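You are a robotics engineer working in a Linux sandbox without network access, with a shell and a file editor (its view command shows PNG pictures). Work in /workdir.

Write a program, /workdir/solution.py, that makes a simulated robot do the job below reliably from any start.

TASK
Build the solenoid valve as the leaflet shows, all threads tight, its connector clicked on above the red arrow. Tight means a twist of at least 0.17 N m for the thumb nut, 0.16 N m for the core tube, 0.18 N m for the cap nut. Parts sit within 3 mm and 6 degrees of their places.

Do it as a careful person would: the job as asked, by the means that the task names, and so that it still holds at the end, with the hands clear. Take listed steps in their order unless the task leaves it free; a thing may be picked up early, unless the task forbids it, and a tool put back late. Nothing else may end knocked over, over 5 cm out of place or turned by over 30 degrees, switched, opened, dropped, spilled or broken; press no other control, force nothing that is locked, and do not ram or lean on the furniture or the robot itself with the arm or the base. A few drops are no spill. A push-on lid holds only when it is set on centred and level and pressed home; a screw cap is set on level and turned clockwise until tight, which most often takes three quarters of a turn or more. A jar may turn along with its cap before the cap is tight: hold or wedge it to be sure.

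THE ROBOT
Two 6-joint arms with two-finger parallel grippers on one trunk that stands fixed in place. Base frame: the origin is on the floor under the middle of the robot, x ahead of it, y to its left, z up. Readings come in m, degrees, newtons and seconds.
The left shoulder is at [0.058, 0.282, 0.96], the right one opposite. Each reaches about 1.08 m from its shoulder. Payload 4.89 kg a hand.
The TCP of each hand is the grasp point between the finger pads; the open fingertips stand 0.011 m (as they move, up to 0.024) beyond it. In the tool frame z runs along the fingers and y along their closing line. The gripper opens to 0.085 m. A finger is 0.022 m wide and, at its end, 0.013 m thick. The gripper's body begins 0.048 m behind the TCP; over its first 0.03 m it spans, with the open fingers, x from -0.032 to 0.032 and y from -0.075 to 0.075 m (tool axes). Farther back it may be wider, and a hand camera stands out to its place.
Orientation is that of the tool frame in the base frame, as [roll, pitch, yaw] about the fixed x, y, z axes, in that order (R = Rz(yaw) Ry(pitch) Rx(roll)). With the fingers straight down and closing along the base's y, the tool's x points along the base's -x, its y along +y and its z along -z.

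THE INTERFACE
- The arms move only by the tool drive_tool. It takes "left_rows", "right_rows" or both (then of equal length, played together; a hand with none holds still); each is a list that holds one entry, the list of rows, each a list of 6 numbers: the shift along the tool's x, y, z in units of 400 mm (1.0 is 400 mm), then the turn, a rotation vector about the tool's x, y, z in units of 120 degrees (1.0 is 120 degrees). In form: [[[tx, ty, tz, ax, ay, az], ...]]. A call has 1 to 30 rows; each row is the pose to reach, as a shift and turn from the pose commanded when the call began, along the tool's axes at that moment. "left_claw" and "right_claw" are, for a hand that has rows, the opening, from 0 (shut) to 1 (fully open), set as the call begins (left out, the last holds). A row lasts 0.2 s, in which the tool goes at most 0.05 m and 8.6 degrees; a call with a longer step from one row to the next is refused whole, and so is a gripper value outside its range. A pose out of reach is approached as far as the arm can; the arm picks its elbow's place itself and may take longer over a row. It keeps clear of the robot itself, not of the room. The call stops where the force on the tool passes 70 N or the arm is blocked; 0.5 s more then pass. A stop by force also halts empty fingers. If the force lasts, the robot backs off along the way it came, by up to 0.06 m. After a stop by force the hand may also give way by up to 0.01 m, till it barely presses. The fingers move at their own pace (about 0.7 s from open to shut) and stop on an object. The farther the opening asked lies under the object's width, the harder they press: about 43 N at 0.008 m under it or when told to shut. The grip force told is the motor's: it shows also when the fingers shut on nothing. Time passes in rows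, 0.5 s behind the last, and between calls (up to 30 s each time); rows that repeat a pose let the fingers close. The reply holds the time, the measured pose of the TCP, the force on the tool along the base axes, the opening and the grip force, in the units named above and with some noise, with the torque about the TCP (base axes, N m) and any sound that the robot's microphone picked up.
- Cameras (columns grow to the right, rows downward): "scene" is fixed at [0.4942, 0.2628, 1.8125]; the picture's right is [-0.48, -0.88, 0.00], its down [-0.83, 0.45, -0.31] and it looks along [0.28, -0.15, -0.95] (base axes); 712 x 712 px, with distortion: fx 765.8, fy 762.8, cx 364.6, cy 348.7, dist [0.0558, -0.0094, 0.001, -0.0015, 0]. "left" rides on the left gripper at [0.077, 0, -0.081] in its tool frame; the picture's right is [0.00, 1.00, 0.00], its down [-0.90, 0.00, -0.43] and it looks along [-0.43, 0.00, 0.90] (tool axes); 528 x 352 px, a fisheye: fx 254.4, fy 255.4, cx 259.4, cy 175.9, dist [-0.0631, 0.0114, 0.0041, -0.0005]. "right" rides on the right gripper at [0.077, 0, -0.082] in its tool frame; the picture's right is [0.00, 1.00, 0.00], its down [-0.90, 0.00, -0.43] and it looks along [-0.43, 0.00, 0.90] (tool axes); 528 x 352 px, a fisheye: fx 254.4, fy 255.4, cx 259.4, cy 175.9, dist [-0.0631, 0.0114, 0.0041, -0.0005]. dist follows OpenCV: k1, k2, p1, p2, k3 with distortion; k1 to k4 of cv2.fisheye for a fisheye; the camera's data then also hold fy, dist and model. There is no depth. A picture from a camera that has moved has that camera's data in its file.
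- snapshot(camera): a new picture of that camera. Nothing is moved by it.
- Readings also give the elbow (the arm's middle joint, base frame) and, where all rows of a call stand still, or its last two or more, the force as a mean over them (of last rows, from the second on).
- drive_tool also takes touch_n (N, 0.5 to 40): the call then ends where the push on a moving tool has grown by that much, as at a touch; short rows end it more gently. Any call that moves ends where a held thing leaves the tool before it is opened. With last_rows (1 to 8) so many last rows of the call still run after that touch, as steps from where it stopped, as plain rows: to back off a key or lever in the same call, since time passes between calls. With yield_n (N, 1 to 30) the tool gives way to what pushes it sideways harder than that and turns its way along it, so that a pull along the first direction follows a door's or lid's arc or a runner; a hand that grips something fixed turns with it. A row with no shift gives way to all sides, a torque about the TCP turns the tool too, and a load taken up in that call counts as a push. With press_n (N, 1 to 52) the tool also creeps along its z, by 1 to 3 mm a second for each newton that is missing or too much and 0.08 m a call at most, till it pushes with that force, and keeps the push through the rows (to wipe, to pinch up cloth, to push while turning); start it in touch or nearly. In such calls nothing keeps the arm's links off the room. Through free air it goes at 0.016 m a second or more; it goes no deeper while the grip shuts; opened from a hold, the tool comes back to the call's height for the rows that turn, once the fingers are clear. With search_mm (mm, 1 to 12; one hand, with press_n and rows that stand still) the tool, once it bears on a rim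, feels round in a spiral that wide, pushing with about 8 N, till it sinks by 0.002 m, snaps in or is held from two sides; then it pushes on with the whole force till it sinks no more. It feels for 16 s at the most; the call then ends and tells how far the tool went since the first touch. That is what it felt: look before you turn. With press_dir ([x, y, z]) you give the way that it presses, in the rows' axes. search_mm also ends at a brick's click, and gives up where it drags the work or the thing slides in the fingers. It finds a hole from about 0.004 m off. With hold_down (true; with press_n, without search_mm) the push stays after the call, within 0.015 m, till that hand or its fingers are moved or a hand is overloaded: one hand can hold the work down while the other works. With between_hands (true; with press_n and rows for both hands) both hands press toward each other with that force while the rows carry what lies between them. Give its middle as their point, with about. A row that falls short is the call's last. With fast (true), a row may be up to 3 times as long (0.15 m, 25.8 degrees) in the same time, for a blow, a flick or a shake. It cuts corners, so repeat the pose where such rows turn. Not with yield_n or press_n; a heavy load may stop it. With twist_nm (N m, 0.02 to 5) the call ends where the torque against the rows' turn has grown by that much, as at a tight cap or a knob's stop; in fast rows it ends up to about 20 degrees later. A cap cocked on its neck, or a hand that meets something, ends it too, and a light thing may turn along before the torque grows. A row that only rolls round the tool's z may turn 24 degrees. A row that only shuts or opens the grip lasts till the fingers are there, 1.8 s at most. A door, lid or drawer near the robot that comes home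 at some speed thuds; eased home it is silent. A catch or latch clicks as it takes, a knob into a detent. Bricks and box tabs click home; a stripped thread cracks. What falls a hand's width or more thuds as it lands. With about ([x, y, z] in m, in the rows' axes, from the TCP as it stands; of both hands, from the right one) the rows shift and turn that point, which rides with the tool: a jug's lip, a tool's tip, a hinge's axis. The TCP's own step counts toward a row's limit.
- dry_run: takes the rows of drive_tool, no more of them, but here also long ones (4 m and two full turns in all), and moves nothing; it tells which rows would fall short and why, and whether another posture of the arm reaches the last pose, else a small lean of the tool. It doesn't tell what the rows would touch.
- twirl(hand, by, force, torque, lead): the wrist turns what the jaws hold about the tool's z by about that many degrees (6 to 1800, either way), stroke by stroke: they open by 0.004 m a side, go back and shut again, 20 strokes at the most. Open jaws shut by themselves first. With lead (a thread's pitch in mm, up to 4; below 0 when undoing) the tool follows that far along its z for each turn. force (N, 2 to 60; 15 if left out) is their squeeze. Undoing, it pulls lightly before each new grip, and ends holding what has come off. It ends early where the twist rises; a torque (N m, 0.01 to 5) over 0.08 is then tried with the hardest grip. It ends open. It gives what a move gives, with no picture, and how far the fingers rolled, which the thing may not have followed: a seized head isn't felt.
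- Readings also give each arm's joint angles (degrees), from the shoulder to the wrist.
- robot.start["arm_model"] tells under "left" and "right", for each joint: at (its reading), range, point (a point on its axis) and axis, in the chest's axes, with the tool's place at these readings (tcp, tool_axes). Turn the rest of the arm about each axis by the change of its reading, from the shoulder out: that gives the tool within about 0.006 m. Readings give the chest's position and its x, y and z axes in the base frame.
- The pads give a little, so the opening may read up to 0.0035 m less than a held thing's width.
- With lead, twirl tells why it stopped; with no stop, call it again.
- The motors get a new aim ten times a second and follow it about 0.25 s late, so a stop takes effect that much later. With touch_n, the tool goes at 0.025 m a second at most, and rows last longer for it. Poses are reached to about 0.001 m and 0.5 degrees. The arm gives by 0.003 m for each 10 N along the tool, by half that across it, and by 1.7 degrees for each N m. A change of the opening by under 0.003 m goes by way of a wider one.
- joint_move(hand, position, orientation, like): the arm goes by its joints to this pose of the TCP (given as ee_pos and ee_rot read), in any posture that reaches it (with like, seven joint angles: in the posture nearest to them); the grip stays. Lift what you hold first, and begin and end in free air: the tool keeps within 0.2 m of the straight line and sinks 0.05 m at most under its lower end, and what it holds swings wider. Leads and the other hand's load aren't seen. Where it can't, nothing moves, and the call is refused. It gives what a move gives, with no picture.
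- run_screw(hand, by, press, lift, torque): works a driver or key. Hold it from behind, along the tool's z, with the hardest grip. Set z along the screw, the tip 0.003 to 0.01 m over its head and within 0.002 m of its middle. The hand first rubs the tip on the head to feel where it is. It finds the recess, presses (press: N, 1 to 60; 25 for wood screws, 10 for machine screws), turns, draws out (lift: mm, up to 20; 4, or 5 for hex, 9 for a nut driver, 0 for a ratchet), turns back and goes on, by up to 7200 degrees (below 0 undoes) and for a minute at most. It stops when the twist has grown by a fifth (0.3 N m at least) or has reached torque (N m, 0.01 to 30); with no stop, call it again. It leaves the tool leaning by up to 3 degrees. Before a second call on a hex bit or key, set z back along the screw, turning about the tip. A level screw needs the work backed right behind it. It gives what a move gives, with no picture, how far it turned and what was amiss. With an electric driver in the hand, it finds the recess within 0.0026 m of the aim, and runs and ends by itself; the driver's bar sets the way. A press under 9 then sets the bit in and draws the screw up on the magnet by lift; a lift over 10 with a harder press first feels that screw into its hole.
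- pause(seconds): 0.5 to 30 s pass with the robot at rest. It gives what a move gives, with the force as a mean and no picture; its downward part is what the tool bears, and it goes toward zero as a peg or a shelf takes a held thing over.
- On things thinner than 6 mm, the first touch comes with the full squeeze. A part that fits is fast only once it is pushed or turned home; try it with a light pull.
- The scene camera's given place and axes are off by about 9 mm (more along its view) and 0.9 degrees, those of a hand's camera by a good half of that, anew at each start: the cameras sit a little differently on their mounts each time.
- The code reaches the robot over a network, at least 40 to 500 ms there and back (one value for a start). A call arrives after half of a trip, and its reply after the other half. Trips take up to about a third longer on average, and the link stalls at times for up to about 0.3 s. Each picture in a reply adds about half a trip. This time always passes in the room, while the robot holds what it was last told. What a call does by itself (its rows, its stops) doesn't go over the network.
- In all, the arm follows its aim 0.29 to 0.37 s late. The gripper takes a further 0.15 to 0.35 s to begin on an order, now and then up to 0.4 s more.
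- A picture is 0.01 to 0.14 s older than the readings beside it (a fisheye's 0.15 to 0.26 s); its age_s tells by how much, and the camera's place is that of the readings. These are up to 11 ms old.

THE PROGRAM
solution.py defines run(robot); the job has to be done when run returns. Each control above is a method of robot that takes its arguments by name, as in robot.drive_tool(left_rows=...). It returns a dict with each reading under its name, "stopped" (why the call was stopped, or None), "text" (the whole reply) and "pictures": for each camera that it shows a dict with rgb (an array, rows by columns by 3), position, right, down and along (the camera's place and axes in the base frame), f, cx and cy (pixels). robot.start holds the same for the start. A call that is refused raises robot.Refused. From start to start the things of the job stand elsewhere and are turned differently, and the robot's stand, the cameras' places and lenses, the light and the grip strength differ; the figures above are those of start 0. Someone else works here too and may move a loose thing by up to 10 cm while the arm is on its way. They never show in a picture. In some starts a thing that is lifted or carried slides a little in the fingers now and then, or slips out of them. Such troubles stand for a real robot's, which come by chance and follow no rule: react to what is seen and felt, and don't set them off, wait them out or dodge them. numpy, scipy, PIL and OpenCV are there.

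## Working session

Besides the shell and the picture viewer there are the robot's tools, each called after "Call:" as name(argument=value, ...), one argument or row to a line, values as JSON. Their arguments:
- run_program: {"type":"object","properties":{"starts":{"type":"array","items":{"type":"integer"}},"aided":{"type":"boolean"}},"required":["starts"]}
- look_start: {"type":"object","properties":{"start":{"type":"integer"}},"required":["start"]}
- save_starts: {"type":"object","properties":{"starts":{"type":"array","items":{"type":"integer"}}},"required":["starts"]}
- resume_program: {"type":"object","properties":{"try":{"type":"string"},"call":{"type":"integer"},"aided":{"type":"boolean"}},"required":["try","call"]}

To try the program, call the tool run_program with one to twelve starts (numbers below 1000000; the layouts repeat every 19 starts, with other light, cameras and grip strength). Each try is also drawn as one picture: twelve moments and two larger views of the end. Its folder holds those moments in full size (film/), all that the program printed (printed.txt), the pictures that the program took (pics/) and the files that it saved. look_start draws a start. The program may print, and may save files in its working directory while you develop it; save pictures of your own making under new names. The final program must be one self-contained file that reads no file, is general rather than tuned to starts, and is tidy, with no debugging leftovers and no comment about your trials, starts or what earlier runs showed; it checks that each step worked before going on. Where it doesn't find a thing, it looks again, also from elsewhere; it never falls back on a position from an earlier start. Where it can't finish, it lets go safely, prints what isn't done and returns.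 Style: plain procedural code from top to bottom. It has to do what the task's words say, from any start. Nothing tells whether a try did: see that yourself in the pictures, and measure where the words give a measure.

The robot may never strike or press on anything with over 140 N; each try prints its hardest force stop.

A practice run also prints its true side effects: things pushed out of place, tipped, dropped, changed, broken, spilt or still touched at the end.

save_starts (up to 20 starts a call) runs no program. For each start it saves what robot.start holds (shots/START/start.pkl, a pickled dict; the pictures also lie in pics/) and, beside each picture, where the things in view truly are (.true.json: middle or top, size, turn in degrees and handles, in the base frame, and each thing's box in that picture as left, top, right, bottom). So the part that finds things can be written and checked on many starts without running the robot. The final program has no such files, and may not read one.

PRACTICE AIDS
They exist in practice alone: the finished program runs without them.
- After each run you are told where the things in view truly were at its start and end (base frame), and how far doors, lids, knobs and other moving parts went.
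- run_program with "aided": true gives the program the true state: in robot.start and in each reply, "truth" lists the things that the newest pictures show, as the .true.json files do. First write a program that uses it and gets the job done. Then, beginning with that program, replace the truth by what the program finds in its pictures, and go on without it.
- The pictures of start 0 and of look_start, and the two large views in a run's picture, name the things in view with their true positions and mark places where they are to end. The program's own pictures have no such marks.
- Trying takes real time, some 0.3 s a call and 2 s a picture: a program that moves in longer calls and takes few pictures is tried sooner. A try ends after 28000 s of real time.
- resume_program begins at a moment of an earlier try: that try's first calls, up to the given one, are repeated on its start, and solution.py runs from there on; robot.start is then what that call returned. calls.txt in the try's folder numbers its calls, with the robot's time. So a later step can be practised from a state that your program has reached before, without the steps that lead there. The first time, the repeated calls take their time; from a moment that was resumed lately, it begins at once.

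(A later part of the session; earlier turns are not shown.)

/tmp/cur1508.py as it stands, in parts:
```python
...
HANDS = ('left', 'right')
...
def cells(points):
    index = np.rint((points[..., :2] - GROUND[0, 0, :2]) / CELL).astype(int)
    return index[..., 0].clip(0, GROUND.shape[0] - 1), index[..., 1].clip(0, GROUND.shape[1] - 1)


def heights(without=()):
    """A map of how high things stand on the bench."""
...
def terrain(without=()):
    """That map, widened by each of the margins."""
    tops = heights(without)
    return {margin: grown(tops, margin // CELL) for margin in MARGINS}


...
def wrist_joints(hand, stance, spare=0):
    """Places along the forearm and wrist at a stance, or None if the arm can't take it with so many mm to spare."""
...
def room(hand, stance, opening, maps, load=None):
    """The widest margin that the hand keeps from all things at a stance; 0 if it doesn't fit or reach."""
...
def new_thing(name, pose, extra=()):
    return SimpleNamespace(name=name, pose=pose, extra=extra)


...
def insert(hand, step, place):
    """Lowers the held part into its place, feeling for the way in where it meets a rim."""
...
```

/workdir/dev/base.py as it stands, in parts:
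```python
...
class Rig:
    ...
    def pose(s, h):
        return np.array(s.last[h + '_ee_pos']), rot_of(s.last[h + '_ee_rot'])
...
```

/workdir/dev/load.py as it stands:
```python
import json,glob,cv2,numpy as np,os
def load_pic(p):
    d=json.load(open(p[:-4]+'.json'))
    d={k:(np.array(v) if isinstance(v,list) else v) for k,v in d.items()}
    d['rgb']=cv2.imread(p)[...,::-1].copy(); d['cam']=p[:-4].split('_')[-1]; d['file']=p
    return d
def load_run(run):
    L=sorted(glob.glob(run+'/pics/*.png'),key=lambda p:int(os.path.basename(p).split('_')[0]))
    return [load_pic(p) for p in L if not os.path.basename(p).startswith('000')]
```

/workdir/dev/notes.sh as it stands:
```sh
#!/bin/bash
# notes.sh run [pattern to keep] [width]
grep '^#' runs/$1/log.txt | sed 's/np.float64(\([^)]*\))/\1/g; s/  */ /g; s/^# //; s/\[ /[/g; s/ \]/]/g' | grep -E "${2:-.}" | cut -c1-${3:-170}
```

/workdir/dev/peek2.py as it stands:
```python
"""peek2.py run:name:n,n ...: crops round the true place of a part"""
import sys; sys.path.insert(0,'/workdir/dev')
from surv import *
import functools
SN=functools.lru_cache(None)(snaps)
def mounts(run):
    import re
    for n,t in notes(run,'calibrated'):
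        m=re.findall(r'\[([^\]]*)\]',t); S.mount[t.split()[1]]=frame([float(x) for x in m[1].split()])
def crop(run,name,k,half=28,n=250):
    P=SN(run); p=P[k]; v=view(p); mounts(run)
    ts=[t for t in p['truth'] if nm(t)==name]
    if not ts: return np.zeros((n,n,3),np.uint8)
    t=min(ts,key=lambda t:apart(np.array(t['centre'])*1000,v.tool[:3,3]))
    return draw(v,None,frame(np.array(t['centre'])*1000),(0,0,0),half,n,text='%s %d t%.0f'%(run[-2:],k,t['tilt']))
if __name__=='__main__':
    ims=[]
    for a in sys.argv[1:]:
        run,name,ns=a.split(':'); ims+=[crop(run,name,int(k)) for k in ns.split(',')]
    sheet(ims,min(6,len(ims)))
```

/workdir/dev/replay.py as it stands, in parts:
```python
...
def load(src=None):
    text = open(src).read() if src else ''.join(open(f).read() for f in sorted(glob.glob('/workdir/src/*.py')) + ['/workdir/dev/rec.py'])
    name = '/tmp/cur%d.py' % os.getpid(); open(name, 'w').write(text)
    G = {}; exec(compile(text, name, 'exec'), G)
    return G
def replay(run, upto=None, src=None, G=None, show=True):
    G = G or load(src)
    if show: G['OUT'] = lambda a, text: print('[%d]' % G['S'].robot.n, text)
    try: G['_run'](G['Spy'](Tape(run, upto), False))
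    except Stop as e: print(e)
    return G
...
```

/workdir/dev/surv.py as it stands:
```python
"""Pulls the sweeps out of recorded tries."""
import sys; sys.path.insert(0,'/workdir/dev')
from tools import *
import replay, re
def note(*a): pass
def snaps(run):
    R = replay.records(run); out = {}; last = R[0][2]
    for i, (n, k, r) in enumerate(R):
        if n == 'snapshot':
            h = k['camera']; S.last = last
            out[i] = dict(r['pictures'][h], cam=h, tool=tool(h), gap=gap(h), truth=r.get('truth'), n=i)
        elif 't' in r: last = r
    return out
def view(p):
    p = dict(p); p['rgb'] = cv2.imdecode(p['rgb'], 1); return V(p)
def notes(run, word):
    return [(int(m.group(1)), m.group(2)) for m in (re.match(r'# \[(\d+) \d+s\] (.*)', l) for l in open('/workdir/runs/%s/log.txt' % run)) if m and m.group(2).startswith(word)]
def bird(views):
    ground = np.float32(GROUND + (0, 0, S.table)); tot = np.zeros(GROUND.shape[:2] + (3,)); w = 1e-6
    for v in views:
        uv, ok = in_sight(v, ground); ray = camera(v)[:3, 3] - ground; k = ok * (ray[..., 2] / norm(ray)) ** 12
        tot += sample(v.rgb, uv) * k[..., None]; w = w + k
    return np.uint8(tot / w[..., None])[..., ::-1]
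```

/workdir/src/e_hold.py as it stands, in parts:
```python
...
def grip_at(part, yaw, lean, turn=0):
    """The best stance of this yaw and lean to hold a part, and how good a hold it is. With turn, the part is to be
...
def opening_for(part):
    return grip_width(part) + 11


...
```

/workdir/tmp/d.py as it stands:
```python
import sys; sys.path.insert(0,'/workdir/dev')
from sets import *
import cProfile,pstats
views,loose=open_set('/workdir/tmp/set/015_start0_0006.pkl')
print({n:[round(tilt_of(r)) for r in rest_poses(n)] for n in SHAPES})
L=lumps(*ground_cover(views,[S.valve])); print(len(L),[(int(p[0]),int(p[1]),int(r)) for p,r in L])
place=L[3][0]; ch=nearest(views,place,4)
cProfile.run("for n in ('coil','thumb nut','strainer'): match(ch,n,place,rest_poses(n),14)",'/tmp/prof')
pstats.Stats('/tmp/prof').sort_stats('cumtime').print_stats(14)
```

View /workdir/tmp/b.png

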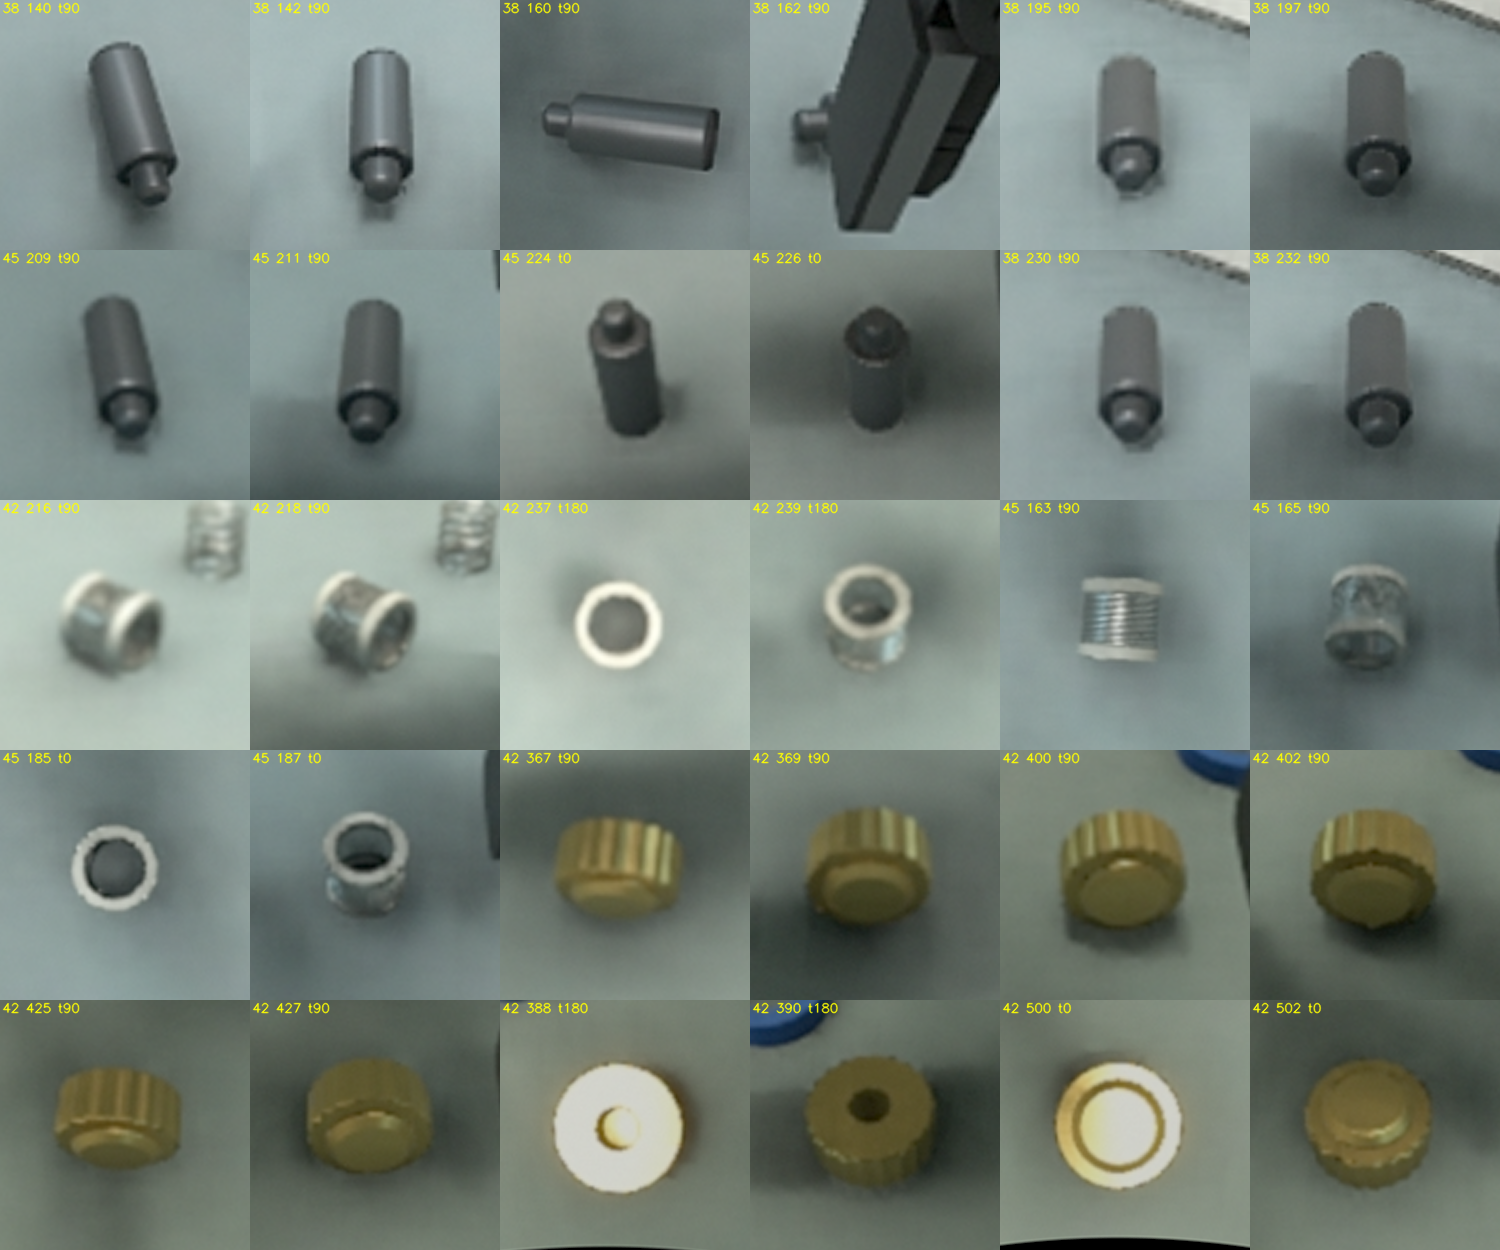

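View /workdir/tmp/a.png

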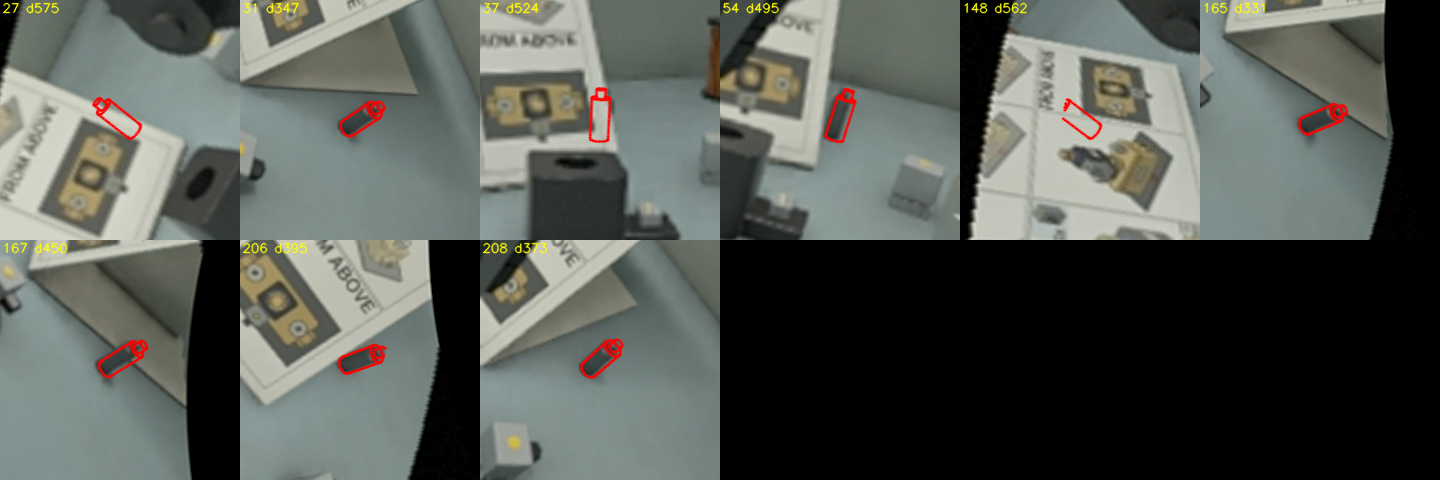

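```bash
cd /workdir; export OMP_NUM_THREADS=1; python3 dev/peek2.py "018_start30:large spring:135,137,178,180,221,223,234,236,248,250" ; cp tmp/a.png tmp/b.png; cat > tmp/t.py <<'E'
import sys; sys.path.insert(0,'/workdir/dev')
import replay, cv2, numpy as np, pickle
G=replay.replay('018_start30',416,show=False)
S=G['S']
pickle.dump({k:v for k,v in vars(S).items() if k not in('robot','things','valve','held')}|{'things':[(t.name,t.pose,t.extra) for t in S.things]},open('/workdir/tmp/s30.pkl','wb'))
h=G['heights']()
im=cv2.applyColorMap(np.uint8(np.clip(h*1.2,0,255)),cv2.COLORMAP_TURBO)[::-1,::-1]
cv2.imwrite('/workdir/tmp/a.png',np.hstack([cv2.resize(im,None,fx=1,fy=1),cv2.resize(cv2.imread('/workdir/shots/11/pics/000_scene.png'),(550,550))]))
E
time python3 tmp/t.py
```

```text
end of tape at 417
real	4m53.914s
user	4m39.131s
sys	0m4.589s
```

View /workdir/tmp/b.png

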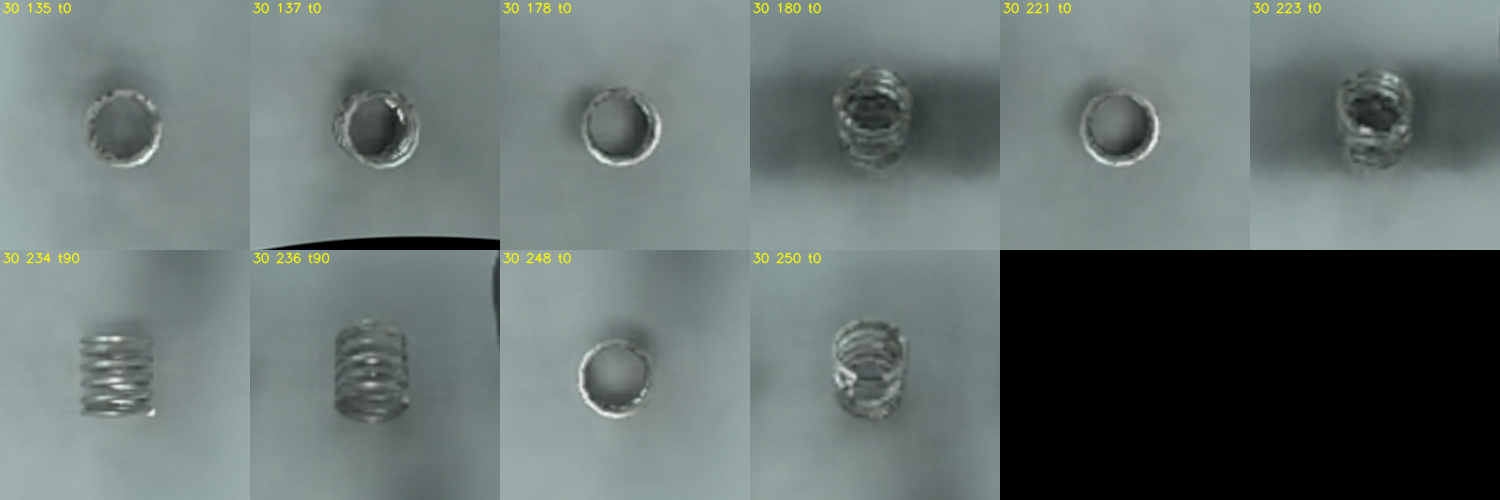

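View /workdir/tmp/a.png

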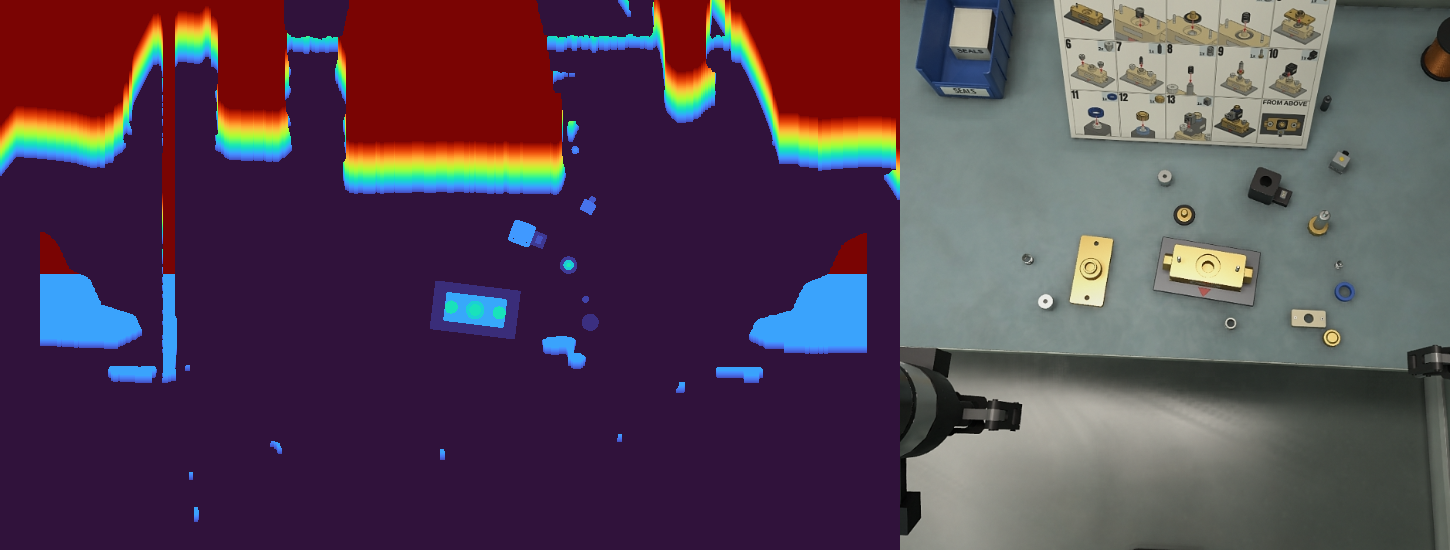

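```bash
cd /workdir; ls runs; cat dev/mkset.py dev/sets.py dev/rec_test.py; for r in runs/01[4-8]*; do echo $r $(grep -c '^#.*examined' $r/log.txt 2>/dev/null) $(ls $r/calls*.pkl 2>/dev/null | wc -l) $(grep -c 'left the tool' $r/log.txt); done; python3 - <<'E'
import sys; sys.path.insert(0,'/workdir/dev')
from surv import *
P=snaps('018_start38'); print(P[140]['truth'][:3])
E
```

```text
002_start6
003_start0
004_start0
005_start0
006_start0
007_start0
008_start0
009_start0
010_start4
011_start23
011_start4
012_start0
012_start1
012_start3
012_start4
013_start0
013_start13
013_start16
013_start2
014_start0
014_start13
014_start16
014_start2
015_start0
015_start13
015_start16
015_start2
016_start20
016_start21
016_start22
016_start24
016_start27
016_start29
016_start30
016_start31
016_start32
016_start34
016_start35
016_start36
017_start20
018_start20
018_start29
018_start30
018_start35
018_start36
018_start38
018_start42
018_start44
018_start45
"""Caches each sweep of these tries with mounts and truth, in tmp/set/."""
import sys; sys.path.insert(0,'/workdir/dev')
from surv import *
os.makedirs('/workdir/tmp/set', exist_ok=True)
for run in sys.argv[1:]:
    P=snaps(run); S.wall=float(notes(run,'wall')[-1][1].split()[1])-55; S.table=740
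    T=json.load(open('/workdir/shots/%d/pics/000_scene.true.json'%(int(run.split('start')[1])%19)))['things']
    for n,t in notes(run,'calibrated'):
        h=t.split()[1]; S.mount[h]=np.eye(4)
        seat_camera([view(P[k]) for k in sorted(k for k in P if k<=n)[-8:]],truth_pose(T[0]))
    ks=sorted(P); high=[k for k in ks]
    i=0
    while i+14<=len(ks):
        seq=[P[k] for k in ks[i:i+14]]
        if [p['cam'] for p in seq]==['left']*7+['right']*7 and all(p['tool'][2,3]>870 for p in seq) and np.ptp([p['tool'][1,3] for p in seq[:7]])>350 and np.ptp([p['tool'][1,3] for p in seq[7:]])>250:
            truth=[]
            for p in seq[::-1]:
                for t in p['truth']:
                    if nm(t) in SHAPES and not any(u['name']==t['name'] and (t['name']!='thumb nut' or math.dist(u['centre'],t['centre'])<0.02) for u in truth): truth.append(t)
            pickle.dump(dict(run=run,pics=seq,mount=dict(S.mount),wall=S.wall,truth=truth),open('/workdir/tmp/set/%s_%04d.pkl'%(run,ks[i]),'wb')); i+=14
        else: i+=1
import sys; sys.path.insert(0,'/workdir/dev')
from surv import *
def open_set(f):
    D=pickle.load(open(f,'rb')); S.mount=D['mount']; S.wall=D['wall']; S.table=740; S.doubted=[]
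    views=[view(p) for p in D['pics']]
    body=[t for t in D['truth'] if t['name']=='valve body'][0]; S.valve=new_thing('valve body',truth_pose(body))
    loose=[t for t in D['truth'] if t['foot_top_z'][0]<0.745 and t is not body]
    names=[nm(t) for t in loose]; done=0
    while done<13 and names.count(STEPS[done].name)<[s.name for s in STEPS[done:]].count(STEPS[done].name): done+=1
    S.done=done
    for step in STEPS[:done]:
        S.valve.extra += tuple((x + step.x, y + step.y, hx, hy, corner, z0 + step.seat, z1 + step.seat, sign) for x, y, hx, hy, corner, z0, z1, sign in SHAPES[step.name] if sign > 0 or z1 > 25)
    return views,loose
"""Recognition on cached sweeps."""
import sys; sys.path.insert(0,'/workdir/dev')
from sets import *
import tools
seen=[]
def note(*a): seen.append(a)
tools.note=note
for f in sys.argv[1:]:
    views,loose=open_set(f); t0=time.process_time(); seen.clear(); true_valve=S.valve.pose
    things=[]; wanted=[s.name for s in STEPS[S.done:]]
    recognise(views,things,['valve body'],True,0.25); t1=time.process_time()
    if not things: print(f[-18:-4],'NO VALVE'); continue
    recognise(views,things,wanted,True,0.35); t2=time.process_time()
    recognise(views,things,wanted,not os.environ.get('LIE'),0.16); t3=time.process_time()
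    out=['valve %.2f off %.1f'%(seen[0][2],apart(things[0].pose[:3,3],true_valve[:3,3]))]
    for th,a in zip(things[1:],seen[1:]):
        d=min([apart(middle_of(th) if tilt_of(th.pose)>5 else th.pose[:3,3],truth_pose(t)[:3,3]) for t in loose if nm(t)==th.name] or [999])
        if d>4 or a[2]<0.25 or tilt_of(th.pose)>5: out.append('%s %.2f off %.0f tilt %.0f'%(th.name,a[2],d,tilt_of(th.pose)))
    print(f[-18:-4],'done',S.done,'cpu %.0f %.0f %.0f'%(t1-t0,t2-t1,t3-t2),'; '.join(out),'MISSING %s'%wanted if wanted else '',flush=True)
    pickle.dump((things,clutter_of(*ground_cover(views,things),things),S.done),open(f.replace('/set/','/score/'),'wb'))
runs/014_start0 0 1 0
runs/014_start13 0 1 0
runs/014_start16 0 1 0
runs/014_start2 0 1 0
runs/015_start0 18 0 2
runs/015_start13 0 1 0
runs/015_start16 2 1 0
runs/015_start2 2 1 0
runs/016_start20 14 0 4
runs/016_start21 0 1 0
runs/016_start22 20 0 2
runs/016_start24 0 1 0
runs/016_start27 16 1 0
runs/016_start29 7 1 0
runs/016_start30 0 1 0
runs/016_start31 0 1 0
runs/016_start32 16 0 0
runs/016_start34 0 1 0
runs/016_start35 0 1 0
runs/016_start36 0 1 0
runs/017_start20 0 1 2
runs/018_start20 16 2 0
runs/018_start29 17 2 0
runs/018_start30 13 2 0
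runs/018_start35 14 2 0
runs/018_start36 25 4 2
runs/018_start38 11 2 0
runs/018_start42 14 2 2
runs/018_start44 8 1 0
runs/018_start45 7 1 0
[{'name': 'valve body', 'centre': [0.775, 0.136, 0.77], 'size': [0.17, 0.096, 0.06], 'yaw': -17.0, 'tilt': 0, 'foot_top_z': [0.74, 0.8]}, {'name': 'strainer', 'centre': [0.643, 0.008, 0.748], 'size': [0.018, 0.018, 0.017], 'yaw': -50.0, 'tilt': 0, 'foot_top_z': [0.74, 0.757]}, {'name': 'diaphragm', 'centre': [0.829, 0.361, 0.748], 'size': [0.038, 0.038, 0.017], 'yaw': -73.0, 'tilt': 0, 'foot_top_z': [0.74, 0.757]}]
```

```bash
cd /workdir; for r in 015_start0 016_start20 016_start22 018_start36 018_start42; do echo == $r; grep -n -A14 'left the tool' runs/$r/log.txt | grep -E 'left the tool|#' | cut -c1-260 | head -4;  dev/notes.sh $r 'TROUBLE' 130; done; dev/notes.sh 018_start36 'seen thumb|found thumb|drag|down|felt|hold|valve \[|inspected|plan core|plan thumb' 180
```

```text
== 015_start0
327:243 902.8 drive r  22 [ 64.4 259.7 -84.1  -0.4  -0.1   0.4] -> [788.9  88.  835.5] [179.9, -0.5, 179.9] F [-0.4, -0.8, -0.5] T [0.07, 0.05, 0.01] g 4.2 0.0 stopped in row 20 (right hand): the held thing left the tool; the commanded pose is now the measured
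328:# [243 903s] TROUBLE plunger the right hand was stopped: stopped in row 20 (right hand): the held thing left the tool; the commanded pose is now the measured one 
[243 903s] TROUBLE plunger the right hand was stopped: stopped in row 20 (right hand): the held thing left the tool; the commanded
[302 1051s] TROUBLE small spring no way to take hold of the small spring 
[390 1306s] TROUBLE core tube the right hand fell short of its aim 
[477 1654s] TROUBLE coil the fingers met something at the coil 
[522 1789s] TROUBLE coil the fingers met something at the coil 
[567 1922s] TROUBLE coil the fingers met something at the coil 
[613 2056s] TROUBLE coil the fingers met something at the coil 
[659 2190s] TROUBLE coil the fingers met something at the coil 
== 016_start20
189:137 344.4 drive l  27 [-261.2 -219.3  -84.5   -0.     0.2   -1.2] -> [824.3 420.7 799.5] [-179.9, 0.2, 130.0] F [0.4, -0.1, 0.5] T [0.02, -0.03, 0.01] g 26.4 0.1 stopped in row 8 (left hand): the held thing left the tool; the commanded pose is now the meas
190:# [137 344s] TROUBLE bonnet the left hand was stopped: stopped in row 8 (left hand): the held thing left the tool; the commanded pose is now the measured one 
426:316 1086.4 drive l  25 [ -21.  -298.7  -79.4    0.4   -0.    10.3] -> [755.1 310.6 793.6] [-179.8, 0.1, -153.1] F [-1.1, 1.0, 0.0] T [0.02, 0.02, 0.01] g 14.9 0.0 stopped in row 12 (left hand): the held thing left the tool; the commanded pose is now the me
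427:# [316 1086s] TROUBLE thumb nut the left hand was stopped: stopped in row 12 (left hand): the held thing left the tool; the commanded pose is now the measured one 
[137 344s] TROUBLE bonnet the left hand was stopped: stopped in row 8 (left hand): the held thing left the tool; the commanded pos
[209 580s] TROUBLE thumb nut the thumb nut is not where it seemed to be 
[316 1086s] TROUBLE thumb nut the left hand was stopped: stopped in row 12 (left hand): the held thing left the tool; the commande
[363 1254s] TROUBLE thumb nut the thumb nut is not gripped as meant 
[546 2311s] TROUBLE core tube the core tube does not get tight 
[590 2473s] TROUBLE core tube the core tube has not been seen 
[633 2631s] TROUBLE core tube the core tube has not been seen 
== 016_start22
608:453 1731.2 drive l  25 [-228.9 -137.8 -161.7   -0.5    0.3  115.6] -> [782.9 -51.5 805.4] [179.8, -0.3, -81.3] F [-0.4, 0.6, 0.8] T [-0.05, 0.04, 0.02] g 33.3 0.0 stopped in row 8 (left hand): the held thing left the tool; the commanded pose is now the mea
609:# [453 1731s] TROUBLE coil the left hand was stopped: stopped in row 8 (left hand): the held thing left the tool; the commanded pose is now the measured one 
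[296 1103s] TROUBLE plunger no free way for the right hand 
[453 1731s] TROUBLE coil the left hand was stopped: stopped in row 8 (left hand): the held thing left the tool; the commanded pose
== 018_start36
403:305 689.8 drive l  13 [-74.2 -29.4 -77.7   0.1  -0.2 -10.2] -> [757.6  86.4 825.5] [179.9, 0.1, 127.1] F [-0.4, -0.1, -0.7] T [0.01, 0.02, 0.01] g 15.5 0.1 stopped in row 11 (left hand): the held thing left the tool; the commanded pose is now the measured 
404:# [305 690s] TROUBLE thumb nut the left hand was stopped: stopped in row 11 (left hand): the held thing left the tool; the commanded pose is now the measured one 
[232 500s] TROUBLE bonnet the bonnet does not go in 
[305 690s] TROUBLE thumb nut the left hand was stopped: stopped in row 11 (left hand): the held thing left the tool; the commanded
[384 900s] TROUBLE thumb nut nothing bears the thumb nut 
[584 1686s] TROUBLE core tube no free way for the right hand 
[619 1788s] TROUBLE core tube no free way for the right hand 
== 018_start42
136:112 296.6 drive l  11 [ -1.2   1.6  -0.1  -0.5 -72.    0.1] -> [704.1 -77.9 791.3] [180.0, -43.2, -90.0] F [0.8, 0.1, -1.0] T [0.01, 0.01, 0.0] g 21.8 0.0 stopped in row 2 (left hand): the held thing left the tool; the commanded pose is now the measured on
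137:# [112 297s] NOTOPPLE cap nut the left hand was stopped: stopped in row 2 (left hand): the held thing left the tool; the commanded pose is now the measured one 
[147 396s] TROUBLE strainer the strainer is not where it seemed to be 
[183 501s] TROUBLE strainer the strainer is not where it seemed to be 
[273 717s] TROUBLE plunger the plunger has not been seen 
[303 774s] TROUBLE plunger the plunger has not been seen 
[334 865s] TROUBLE plunger the plunger has not been seen 
[435 1177s] TROUBLE cap nut the cap nut can not be brought to the valve 
[67 159s] seen thumb nut 0.34 [780.04 145.73 740.] 0 0 <true [780. 146. 740.] yaw -130 tilt 0>
[67 159s] seen thumb nut 0.31 [875.8 306.83 740.] 0 0 <true [875. 306. 740.] yaw 141 tilt 0>
[67 159s] drag left 40 140 0 [862.96 24.59 772.83 -20.7 0.] 
[95 253s] hold strainer slid 0.0 alike 0.56 0.56 fit [0.02 -0.13 -0.32] yaw 0.0 <true [836. 46. 793.] yaw 26 tilt 0>
[95 253s] valve [-0.03 -0.12] yaw -0.54 sup 0.59 
[99 262s] down strainer aimed [0.43 -0.17] at [0.13 0.73] over stop 1.0 [-0.3 -0.1 -0.1] True 
[105 272s] inspected strainer [-0.17 -0.67 -0.45] tilt 0.1 yaw -0.0 [0.74 0.58 0.48 0.39 0.22] <true [837. 48. 756.] yaw 24 tilt 0>
[115 292s] hold diaphragm slid 0.0 alike 0.81 0.81 fit [-0.23 0.66 -0.5] yaw -0.0 <true [837. 47. 795.] yaw -84 tilt 1>
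[115 292s] valve [-0.67 -0.21] yaw 0.34 sup 0.61 
[126 311s] down diaphragm aimed [-0.59 0.44] at [0.15 0.37] over stop -0.0 [0.5 -0.1 0.2] True 
[131 320s] inspected diaphragm [-0.26 -0.41 0.46] tilt 0.6 yaw -0.0 [0.8 0.79 0.65 0.41 0.17] <true [837. 47. 774.] yaw -84 tilt 0>
[141 337s] hold large spring slid 0.0 alike 0.37 0.37 fit [-0.02 0.55 -0.17] yaw 0.0 <true [836. 47. 809.] yaw -74 tilt 0>
[141 337s] valve [-0.38 -0.21] yaw -0.16 sup 0.68 
[144 344s] down large spring aimed [0.3 -0.19] at [0.5 0.01] over stop 9.7 [0.3 -0.1 1.3] True 
[146 347s] felt in 1 [-0.7 0.21] -4.2 [-0.7 -0.2 0.3] 
[147 350s] down large spring aimed [0.3 -0.19] at [-0.65 0.1] over stop -1.2 [1.1 0.8 0.9] True 
[153 359s] inspected large spring [0.15 0.31 0.27] tilt 0.5 yaw 0.0 [0.43 0.45 0.31 0.07 0.] <true [834. 47. 779.] yaw -74 tilt 0>
[165 383s] hold bonnet slid 0.0 alike 0.46 0.48 fit [-0.41 0.51 0.94] yaw -2.9 <true [837. 48. 824.] yaw -25 tilt 0>
[165 383s] valve [-0.23 -0.03] yaw 0.16 sup 0.28 
[171 396s] down bonnet aimed [0.44 0.08] at [0.37 0.24] over stop 18.2 [0.8 -0.4 -5.] True 
[178 407s] felt in 6 [0.67 -0.25] -1.8 [1.8 -0.1 -0.5] 
[179 408s] down bonnet aimed [0.44 0.08] at [0.99 -0.02] over stop 14.5 [0.4 -0.7 -4.8] True 
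[180 410s] felt in 0 [0.4 0.16] -2.4 [2.6 0.1 -3.7] 
[181 412s] down bonnet aimed [0.44 0.08] at [-0.71 0.08] over stop 7.7 [0.6 -0.1 -3.4] True 
[195 435s] hold bonnet slid 0.0 alike 0.45 0.48 fit [-0.3 0.44 0.86] yaw 0.3 <true [837. 47. 822.] yaw -22 tilt 1>
[195 435s] valve [-0.13 0.14] yaw 0.00 sup 0.33 
[201 447s] down bonnet aimed [0.02 -0.09] at [-0.58 -0.09] over stop 21.7 [0. -0.4 -5.2] True 
[215 468s] hold bonnet slid 0.0 alike 0.37 0.40 fit [0.02 0.39 0.22] yaw 1.4 <true [837. 48. 822.] yaw -27 tilt 0>
[215 468s] valve [-0.19 -0.04] yaw 0.09 sup 0.38 
[219 478s] down bonnet aimed [0.3 0.24] at [0.3 1.24] over stop 21.7 [0.2 -0.4 -5.] True 
[235 512s] set down bonnet 0.61 
[266 572s] seen thumb nut 0.42 [875.95 306.88 740.] 0 0 <true [875. 306. 740.] yaw 141 tilt 0>
[266 572s] seen thumb nut 0.23 [780.28 146.29 740.] 0 0 <true [780. 146. 740.] yaw -130 tilt 0>
[287 653s] hold bonnet slid 0.0 alike 0.70 0.70 fit [-0.48 0.22 -0.27] yaw 0.3 <true [838. 47. 825.] yaw -21 tilt 0>
[287 653s] valve [-0.85 -0.17] yaw -0.32 sup 0.44 
[290 665s] down bonnet aimed [-0.07 -0.18] at [-0.77 -0.38] over stop 0.4 [0.9 0.3 -4.4] True 
[296 674s] inspected bonnet [0.48 0.5 0.33] tilt 0.3 yaw 0.1 [0.56 0.53 0.36 0.25 0.12] <true [835. 47. 780.] yaw -21 tilt 0>
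[296 674s] plan thumb nut build left [780.28 146.29 773.96 -60. 0.] -50.0 None 
[300 680s] found thumb nut [780.25 145.8 739.15] -0.0 0 <true [780. 146. 740.] yaw -130 tilt 0>
[300 680s] plan thumb nut build left [780.25 145.8 773.11 -60. 0.] -50.0 None 
[335 751s] seen thumb nut 0.44 [722.18 94.44 740.] 0 0 <true [722. 94. 740.] yaw 44 tilt 180>
[335 751s] seen thumb nut 0.31 [875.46 306.81 740.] 0 0 <true [875. 306. 740.] yaw 141 tilt 0>
[335 751s] drag left 10 110 0 [836.59 47.34 772.79 -20.46 0.] 
[360 842s] plan thumb nut build right [722.18 94.44 773.96 0. 0.] 20.0 None 
[373 877s] found thumb nut [721.75 93.68 740.04] -0.0 0 <true [722. 94. 740.] yaw 44 tilt 180>
[373 877s] plan thumb nut build right [721.75 93.68 774. 0. 0.] 20.0 None 
[380 890s] hold thumb nut slid 0.0 alike 0.61 0.61 fit [-0.72 0.07 -1.82] yaw -0.0 <true [788. 70. 816.] yaw 64 tilt 180>
[380 890s] valve [-1.07 -0.89] yaw -0.66 sup 0.61 
[384 900s] down thumb nut aimed [-0.26 -0.3] at [-0.02 0.07] over stop -4.1 [0.8 2.1 -0.4] False 
[387 908s] set down thumb nut 0.02 
[419 975s] seen thumb nut 0.36 [721.49 160.66 762.] -180 180 <true [721. 161. 740.] yaw 64 tilt 180>
[419 975s] seen thumb nut 0.3 [875.69 306.92 740.] 0 0 <true [875. 306. 740.] yaw 141 tilt 0>
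[419 975s] plan thumb nut build left [875.69 306.92 773.96 0. 0.] -20.0 None 
[432 1037s] found thumb nut [875.64 306.51 739.15] -0.0 0 <true [875. 306. 740.] yaw 141 tilt 0>
[432 1037s] plan thumb nut build left [875.64 306.51 773.11 0. 0.] -20.0 None 
[438 1050s] hold thumb nut slid 0.0 alike 0.65 0.69 fit [-0.02 0.85 -0.21] yaw 0.0 <true [787. 70. 818.] yaw 120 tilt 0>
[438 1050s] valve [-0.59 0.19] yaw 0.16 sup 0.49 
[441 1057s] down thumb nut aimed [0.08 -0.04] at [0.28 0.06] over stop 0.1 [0.8 -1.4 -2.2] True 
[467 1283s] inspected thumb nut [-0.55 0.14 0.31] tilt 0.2 yaw 0.0 [0.56 0.48 0.28 0.27 0.15] <true [788. 70. 788.] yaw 95 tilt 0>
[467 1283s] plan thumb nut restage left [712.49 160.66 768.16 0. 24.] None [729.34 196.18 761.29 60. -66.] 
[471 1290s] found thumb nut [721.41 161.12 761.15] 179.8 180 <true [721. 161. 740.] yaw 64 tilt 180>
[471 1290s] plan thumb nut restage left [712.41 161.12 767.31 0. 24.] None [729.34 196.18 761.29 60. -66.] 
[477 1308s] set down thumb nut -1.09 
[478 1310s] plan thumb nut restage left [715.11 170.79 768.16 60.33 24.] None [727.95 193.96 762.79 60.33 -66.2] 
[483 1318s] found thumb nut [723.4 194.46 751.25] -146.2 90 <true [717. 184. 734.] yaw 150 tilt 90>
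[483 1318s] plan thumb nut restage left [712.19 174.55 767.31 60.62 24.] None [727.88 193.99 762.85 60.62 -66.] 
[488 1334s] set down thumb nut -0.65 
[489 1336s] plan thumb nut build left [719.35 178.97 773.96 60. 0.] 40.0 None 
[494 1343s] found thumb nut [720.23 179.53 739.15] -0.0 0 <true [720. 180. 740.] yaw -164 tilt 0>
[494 1343s] plan thumb nut build left [720.23 179.53 773.11 60. 0.] 40.0 None 
[500 1356s] hold thumb nut slid 0.0 alike 0.52 0.52 fit [-0.27 -0.1 -0.29] yaw -0.0 <true [878. 36. 817.] yaw 176 tilt 1>
[500 1356s] valve [-0.05 -0.31] yaw -0.00 sup 0.53 
[507 1369s] down thumb nut aimed [-0.02 0.11] at [-0.07 -0.03] over stop 1.6 [0. -1.9 -1.1] True 
[536 1589s] inspected thumb nut [0.01 -0.06 0.03] tilt 0.4 yaw 0.0 [0.51 0.4 0.19 0.18 0.06] <true [878. 36. 788.] yaw 152 tilt 0>
[546 1608s] hold plunger slid 0.0 alike 0.60 0.60 fit [-0.09 0.8 -0.28] yaw 0.0 <true [836. 52. 835.] yaw -71 tilt 0>
[546 1608s] valve [-0.2 0.45] yaw 0.47 sup 0.63 
[550 1619s] down plunger aimed [0.12 0.11] at [-0.18 0.01] over stop 0.0 [0.3 0.9 0.6] True 
[555 1628s] inspected plunger [0.53 -0.62 -0.09] tilt 0.5 yaw 0.0 [0.5 0.38 0.18 0.15 0.14] <true [832. 54. 802.] yaw -71 tilt 0>
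[565 1646s] hold small spring slid 0.0 alike 0.25 0.25 fit [-0.11 0.59 0.21] yaw -0.0 <true [832. 54. 859.] yaw -118 tilt 0>
[565 1646s] valve [-0.23 0.22] yaw -0.23 sup 0.61 
[574 1663s] down small spring aimed [0.2 0.46] at [0.6 -0.34] over stop -0.9 [-0.8 -0.3 1.2] True 
[579 1672s] inspected small spring [0.24 0.51 0.42] tilt 0.2 yaw 0.0 [0.51 0.51 0.26 0.03 0.08] <true [832. 53. 834.] yaw -119 tilt 0>
[579 1672s] plan core tube restage right [709.48 -397.62 791.21 -100. 15.] None [660.35 -218.03 791.21 -100. 15.] 
[584 1686s] plan core tube restage right [711.59 -398.84 791.26 10. -15.] None [661.97 -219.65 791.21 10. -15.] 
[615 1751s] plan core tube restage right [711.04 -399.09 791.21 10. -15.] None [781.97 -59.65 791.21 10. -15.] 
[619 1788s] plan core tube restage right [710.29 -396.79 791.26 -110. 15.] None [779.65 -58.03 791.21 -80. 15.] 
[650 1856s] plan core tube restage right [706.94 -400.84 791.21 -10. 15.] None [658.03 -219.65 791.21 -10. 15.] 
[654 1892s] plan core tube restage right [711.48 -398.42 791.26 10. -15.] None [661.97 -219.65 791.21 10. -15.] 
[660 1912s] set down core tube 0.29 
[662 1915s] plan core tube build left [659.47 -219.53 789.19 0. 0.] -20.0 None 
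[675 1948s] plan core tube build left [660.42 -219. 788.34 0. 0.] -20.0 None 
[683 1966s] hold core tube slid 0.0 alike 0.65 0.66 fit [-0.25 0.23 -0.44] yaw 0.0 <true [832. 54. 874.] yaw 144 tilt 1>
[683 1966s] valve [-0.03 0.49] yaw -0.02 sup 0.57 
[691 1986s] down core tube aimed [0.39 -0.26] at [0.29 -0.36] over stop 3.7 [0.5 -0.2 -2.2] True 
[705 2010s] hold core tube slid 3.6 alike 0.45 0.61 fit [-0.17 0.35 0.2] yaw 0.0 <true [834. 53. 869.] yaw 145 tilt 0>
[705 2010s] valve [-0.31 0.36] yaw -0.02 sup 0.59 
[709 2024s] down core tube aimed [0.16 0.15] at [0.46 -0.25] over stop 0.2 [0.3 -0.4 -1.5] True 
[727 2171s] inspected core tube [0.44 -0.21 0.34] tilt 0.6 yaw -0.0 [0.4 0.32 0.3 0.2 0.14] <true [833. 53. 802.] yaw 148 tilt 0>
[738 2204s] set down coil 6.33 
[752 2235s] hold coil slid 0.0 alike 0.80 0.80 fit [-0.51 -0.09 0.3] yaw 0.2 <true [833. 54. 901.] yaw 159 tilt 0>
[752 2235s] valve [-0.07 -0.15] yaw 0.06 sup 0.60 
[762 2255s] down coil aimed [0.05 -0.23] at [-0.15 -0.53] over stop 48.1 [0.6 -0.2 -1.6] True 
[763 2257s] felt in 0 [0.05 -0.23] -2.3 [0.1 0.9 -2.2] 
[764 2263s] down coil aimed [0.05 -0.23] at [-0.05 0.07] over stop 0.3 [-0.6 0.6 -2.4] True 
[769 2273s] inspected coil [-1.07 -0.31 -0.09] tilt 0.4 yaw 3.1 [0.76 0.75 0.43 0.33 0.18] <true [834. 53. 815.] yaw 162 tilt 0>
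[780 2308s] set down coil ring -0.69 
[793 2334s] hold coil ring slid 0.0 alike 0.67 0.67 fit [-0.23 0.65 -0.37] yaw -0.0 <true [831. 54. 889.] yaw -165 tilt 0>
[793 2334s] valve [-0.3 -0.05] yaw 0.45 sup 0.58 
[797 2345s] down coil ring aimed [0.13 0.24] at [-0.07 0.24] over stop 0.2 [0. -0.3 0.6] True 
[802 2355s] inspected coil ring [0.84 -0.29 1.19] tilt 0.2 yaw -0.0 [0.77 0.69 0.55 0.35 0.23] <true [832. 53. 857.] yaw -165 tilt 0>
[814 2388s] set down cap nut -0.17 
[827 2414s] hold cap nut slid 0.0 alike 0.55 0.56 fit [-0.15 0.34 -0.] yaw 0.0 <true [833. 54. 893.] yaw 119 tilt 1>
[827 2414s] valve [0.12 0.36] yaw 0.38 sup 0.58 
[830 2421s] down cap nut aimed [-0.38 -0.15] at [-0.18 -0.15] over stop 1.6 [-0.2 1.1 0.] True 
[856 2646s] inspected cap nut [0.24 -0.18 0.89] tilt 0.3 yaw 0.0 [0.52 0.44 0.36 0.31 0.08] <true [833. 53. 866.] yaw 107 tilt 0>
[860 2653s] inspected coil [-1.2 -0.23 0.08] tilt 0.5 yaw -0.0 [0.74 0.74 0.53 0.38 0.26] <true [833. 52. 815.] yaw 159 tilt 0>
[870 2682s] set down connector -0.29 
[884 2714s] hold connector slid 0.0 alike 0.36 0.36 fit [-0.16 -0.39 -1.84] yaw 0.7 <true [846. 87. 902.] yaw 160 tilt 0>
[884 2714s] valve [-0.67 0.1] yaw -0.06 sup 0.69 
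[892 2732s] down connector aimed [-0.06 -0.11] at [0.35 -0.85] over stop 2.0 [0. -2.9 -0.6] True 
[900 2746s] inspected connector [-0.25 0.32 0.2] tilt 0.8 yaw -0.8 [0.72 0.69 0.41 0.18 0.15] <true [846. 87. 827.] yaw 159 tilt 0>
```

```bash
cd /workdir; export OMP_NUM_THREADS=1; cat > dev/state.py <<'E'
import sys; sys.path.insert(0,'/workdir/dev')
from tools import *
def note(*a): print('   ',*a)
def restore(f):
    D=pickle.load(open(f,'rb')); things=[new_thing(*t) for t in D.pop('things')]
    vars(S).update(D); S.things=things; S.valve=[t for t in things if t.name=='valve body'][0]; S.held=dict.fromkeys(HANDS)
def dump(G,f):
    S=G['S']; pickle.dump({k:v for k,v in vars(S).items() if k not in('robot','things','valve','held')}|{'things':[(t.name,t.pose,t.extra) for t in S.things]},open(f,'wb'))
E
cat > tmp/t.py <<'E'
import sys; sys.path.insert(0,'/workdir/dev')
from state import *
restore('/workdir/tmp/s30.pkl')
part=[t for t in S.things if t.name=='plunger'][0]; print(part.pose[:3,3], S.shoulder, S.wall)
maps=terrain([part])
for lean in (-66,-60,-55,-50,-45,-40,-35,-30,25,30,35,40):
    row=''
    for yaw in range(-220,221,10):
        st,w=grip_at(part,yaw,lean)
        if wrist_joints('right',st) is None: row+=' '
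        else:
            r=room('right',st,opening_for(part),maps); row+={0:'.',2:'2',4:'4',8:'8',12:'C',20:'K'}[r]
    print('%4d'%lean,row,'%.1f'%w)
print('     '+''.join('%-5d'%y for y in range(-220,221,50)))
h=heights([part]); i,j=cells(part.pose[:3,3])
np.set_printoptions(linewidth=250); print(np.int32(h[i+20:i-50:-4,j+26:j-16:-2]))
E
python3 tmp/t.py; sed -n '/^408 /,/^416 /p' runs/018_start30/log.txt | cut -c1-220
```

```text
[1099.16 -251.66  739.72] {'left': array([ 60., 420., 960.]), 'right': array([  60., -420.,  960.])} -701.0
 -66       ...                                     8.9
 -60       ...                             .       8.9
 -55       ...                             .       8.9
 -50       ...                             .       9.0
 -45       ...                                     8.9
 -40       ..                                      9.0
 -35                                               8.9
 -30                                               9.0
  25                                               8.9
  30                                               9.0
  35                        .                      8.9
  40                      .....                    9.0
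     -220 -170 -120 -70  -20  30   80   130  180  
[[262 262 265 265 262 254 246   0   0  41  64  64  56  37  22   0   0   0   0   0   0]
 [246 246 250 250 246 239 231   0   0  26  49  49  41  22   0   0   0   0   0   0   0]
 [231 231 235 235 231 224 216   0   0   0  34  34  26   0   0   0   0   0   0   0   0]
 [216 216 220 220 216 208 201   0   0   0  18  18   0   0   0   0   0   0   0   0   0]
 [201 201 205 205 201 193 186   0   0   0   0   0   0   0   0   0   0   0   0   0   0]
 [186 186 189 189 186 178 170   0   0   0   0   0   0   0   0   0   0   0   0   0   0]
 [170 170 174 174 170 163 155   0   0   0   0   0   0   0   0   0   0   0   0   0   0]
 [155 155 159 159 155 148 140   0   0   0   0   0   0   0   0   0   0   0   0   0   0]
 [140 140 144 144 140 132 125   0   0   0   0   0   0   0   0   0   0   0   0   0   0]
 [125 125 129 129 125 117 110  91   0   0   0   0   0   0   0   0   0   0   0   0   0]
 [110 110 113 113 110 102  94  75   0   0   0   0   0   0   0   0   0   0   0   0   0]
 [ 94  94  98  98  94  87  79  60  34   0   0   0   0   0   0   0   0   0   0   0   0]
 [ 79  79  83  83  79  72  64  45  18   0   0   0   0   0   0   0   0   0   0   0   0]
 [ 64  64  68  68  64  56  49  30   0   0   0   0   0   0   0   0   0   0   0   0   0]
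 [ 49  49  53  53  49  41  34   0   0   0   0   0   0   0   0   0   0   0   0   0   0]
 [ 34  34  37  37  34  26  18   0   0   0   0   0   0   0   0   0   0   0   0   0   0]
 [ 18  18  22  22  18   0   0   0   0   0   0   0   0   0   0   0   0   0   0   0   0]
 [  0   0   0   0   0   0   0   0   0   0   0   0   0   0   0   0   0   0   0   0   0]]
408 1255.7 snap l 
# [408 1256s] inspected thumb nut [0.24 0.02 0.62] tilt 0.3 yaw -0.0 [0.6  0.56 0.36 0.22 0.13] <true [786.  -4. 788.] yaw 94 tilt 0>
# [408 1256s] plan plunger restage right [1086.96 -265.17  773.46 -140.    -57.  ] None [ 867.74 -370.28  773.46 -140.    -57.  ] 
409 1263.1 drive l {'left_claw': 1.0} 20 [ 519.2 -168.1 -142.7    0.1    0.1  -66. ] -> [433.1 381.8 978.3] [-179.9, -0.1, 179.7] F [-1.06, 0.66, -0.02] T [0.0, 0.01, 0.03] g 85.2 0.1  cpu 2.6
410 1268.8 drive r {'right_claw': 1.0} 24 [-610.9  107.4  153.   -68.    25.2  125.6] -> [1041.9 -266.8  825. ] [-179.7, -57.0, 39.9] F [1.21, -0.01, 0.65] T [0.01, 0.01, 0.01] g 85.1 0.0  
411 1270.1 drive r {'touch_n': 8} 3 [-1.8  4.3 -2.2  0.   0.   0. ] -> [1043.6 -274.6  823.3] [-179.7, -57.1, 40.0] F [0.2, -0.4, 0.7] T [-0.01, -0.01, 0.03] g 85.1 0.1  
412 1270.1 snap r 
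413 1271.4 drive r  2 [ 23.2  -0.1 -15.    0.    0.    0. ] -> [1043.  -275.6  853.1] [-179.7, -57.1, 40.0] F [0.3, 0.1, -0.2] T [0.01, 0.01, 0.02] g 85.1 0.0  
414 1272.8 drive r {'right_claw': 0.584} 4 [67.1 20.3  4.6 -0.3 -0.1  0. ] -> [1087.5 -264.7  903.7] [179.5, -56.9, 40.2] F [0.8, 0.04, 0.75] T [-0.01, -0.02, -0.03] g 49.1 0.1  
415 1272.8 snap r 
# [415 1273s] examined plunger 0.38 [0.02 0.   0.11 0.05] 
# [415 1273s] found plunger [1099.16 -251.66  739.72] -0.0 0 <true [1099. -252.  740.] yaw 130 tilt 0>
# [415 1273s] TROUBLE plunger no way to take hold of the plunger 
416 1276.4 drive r  2 [ 9.5  0.1 -6.2  0.   0.   0. ] -> [1087.3 -266.1  916.3] [179.4, -57.0, 40.2] F [-0.8, 0.4, -0.2] T [0.03, 0.03, -0.03] g 49.1 0.1  cpu 2.3
```

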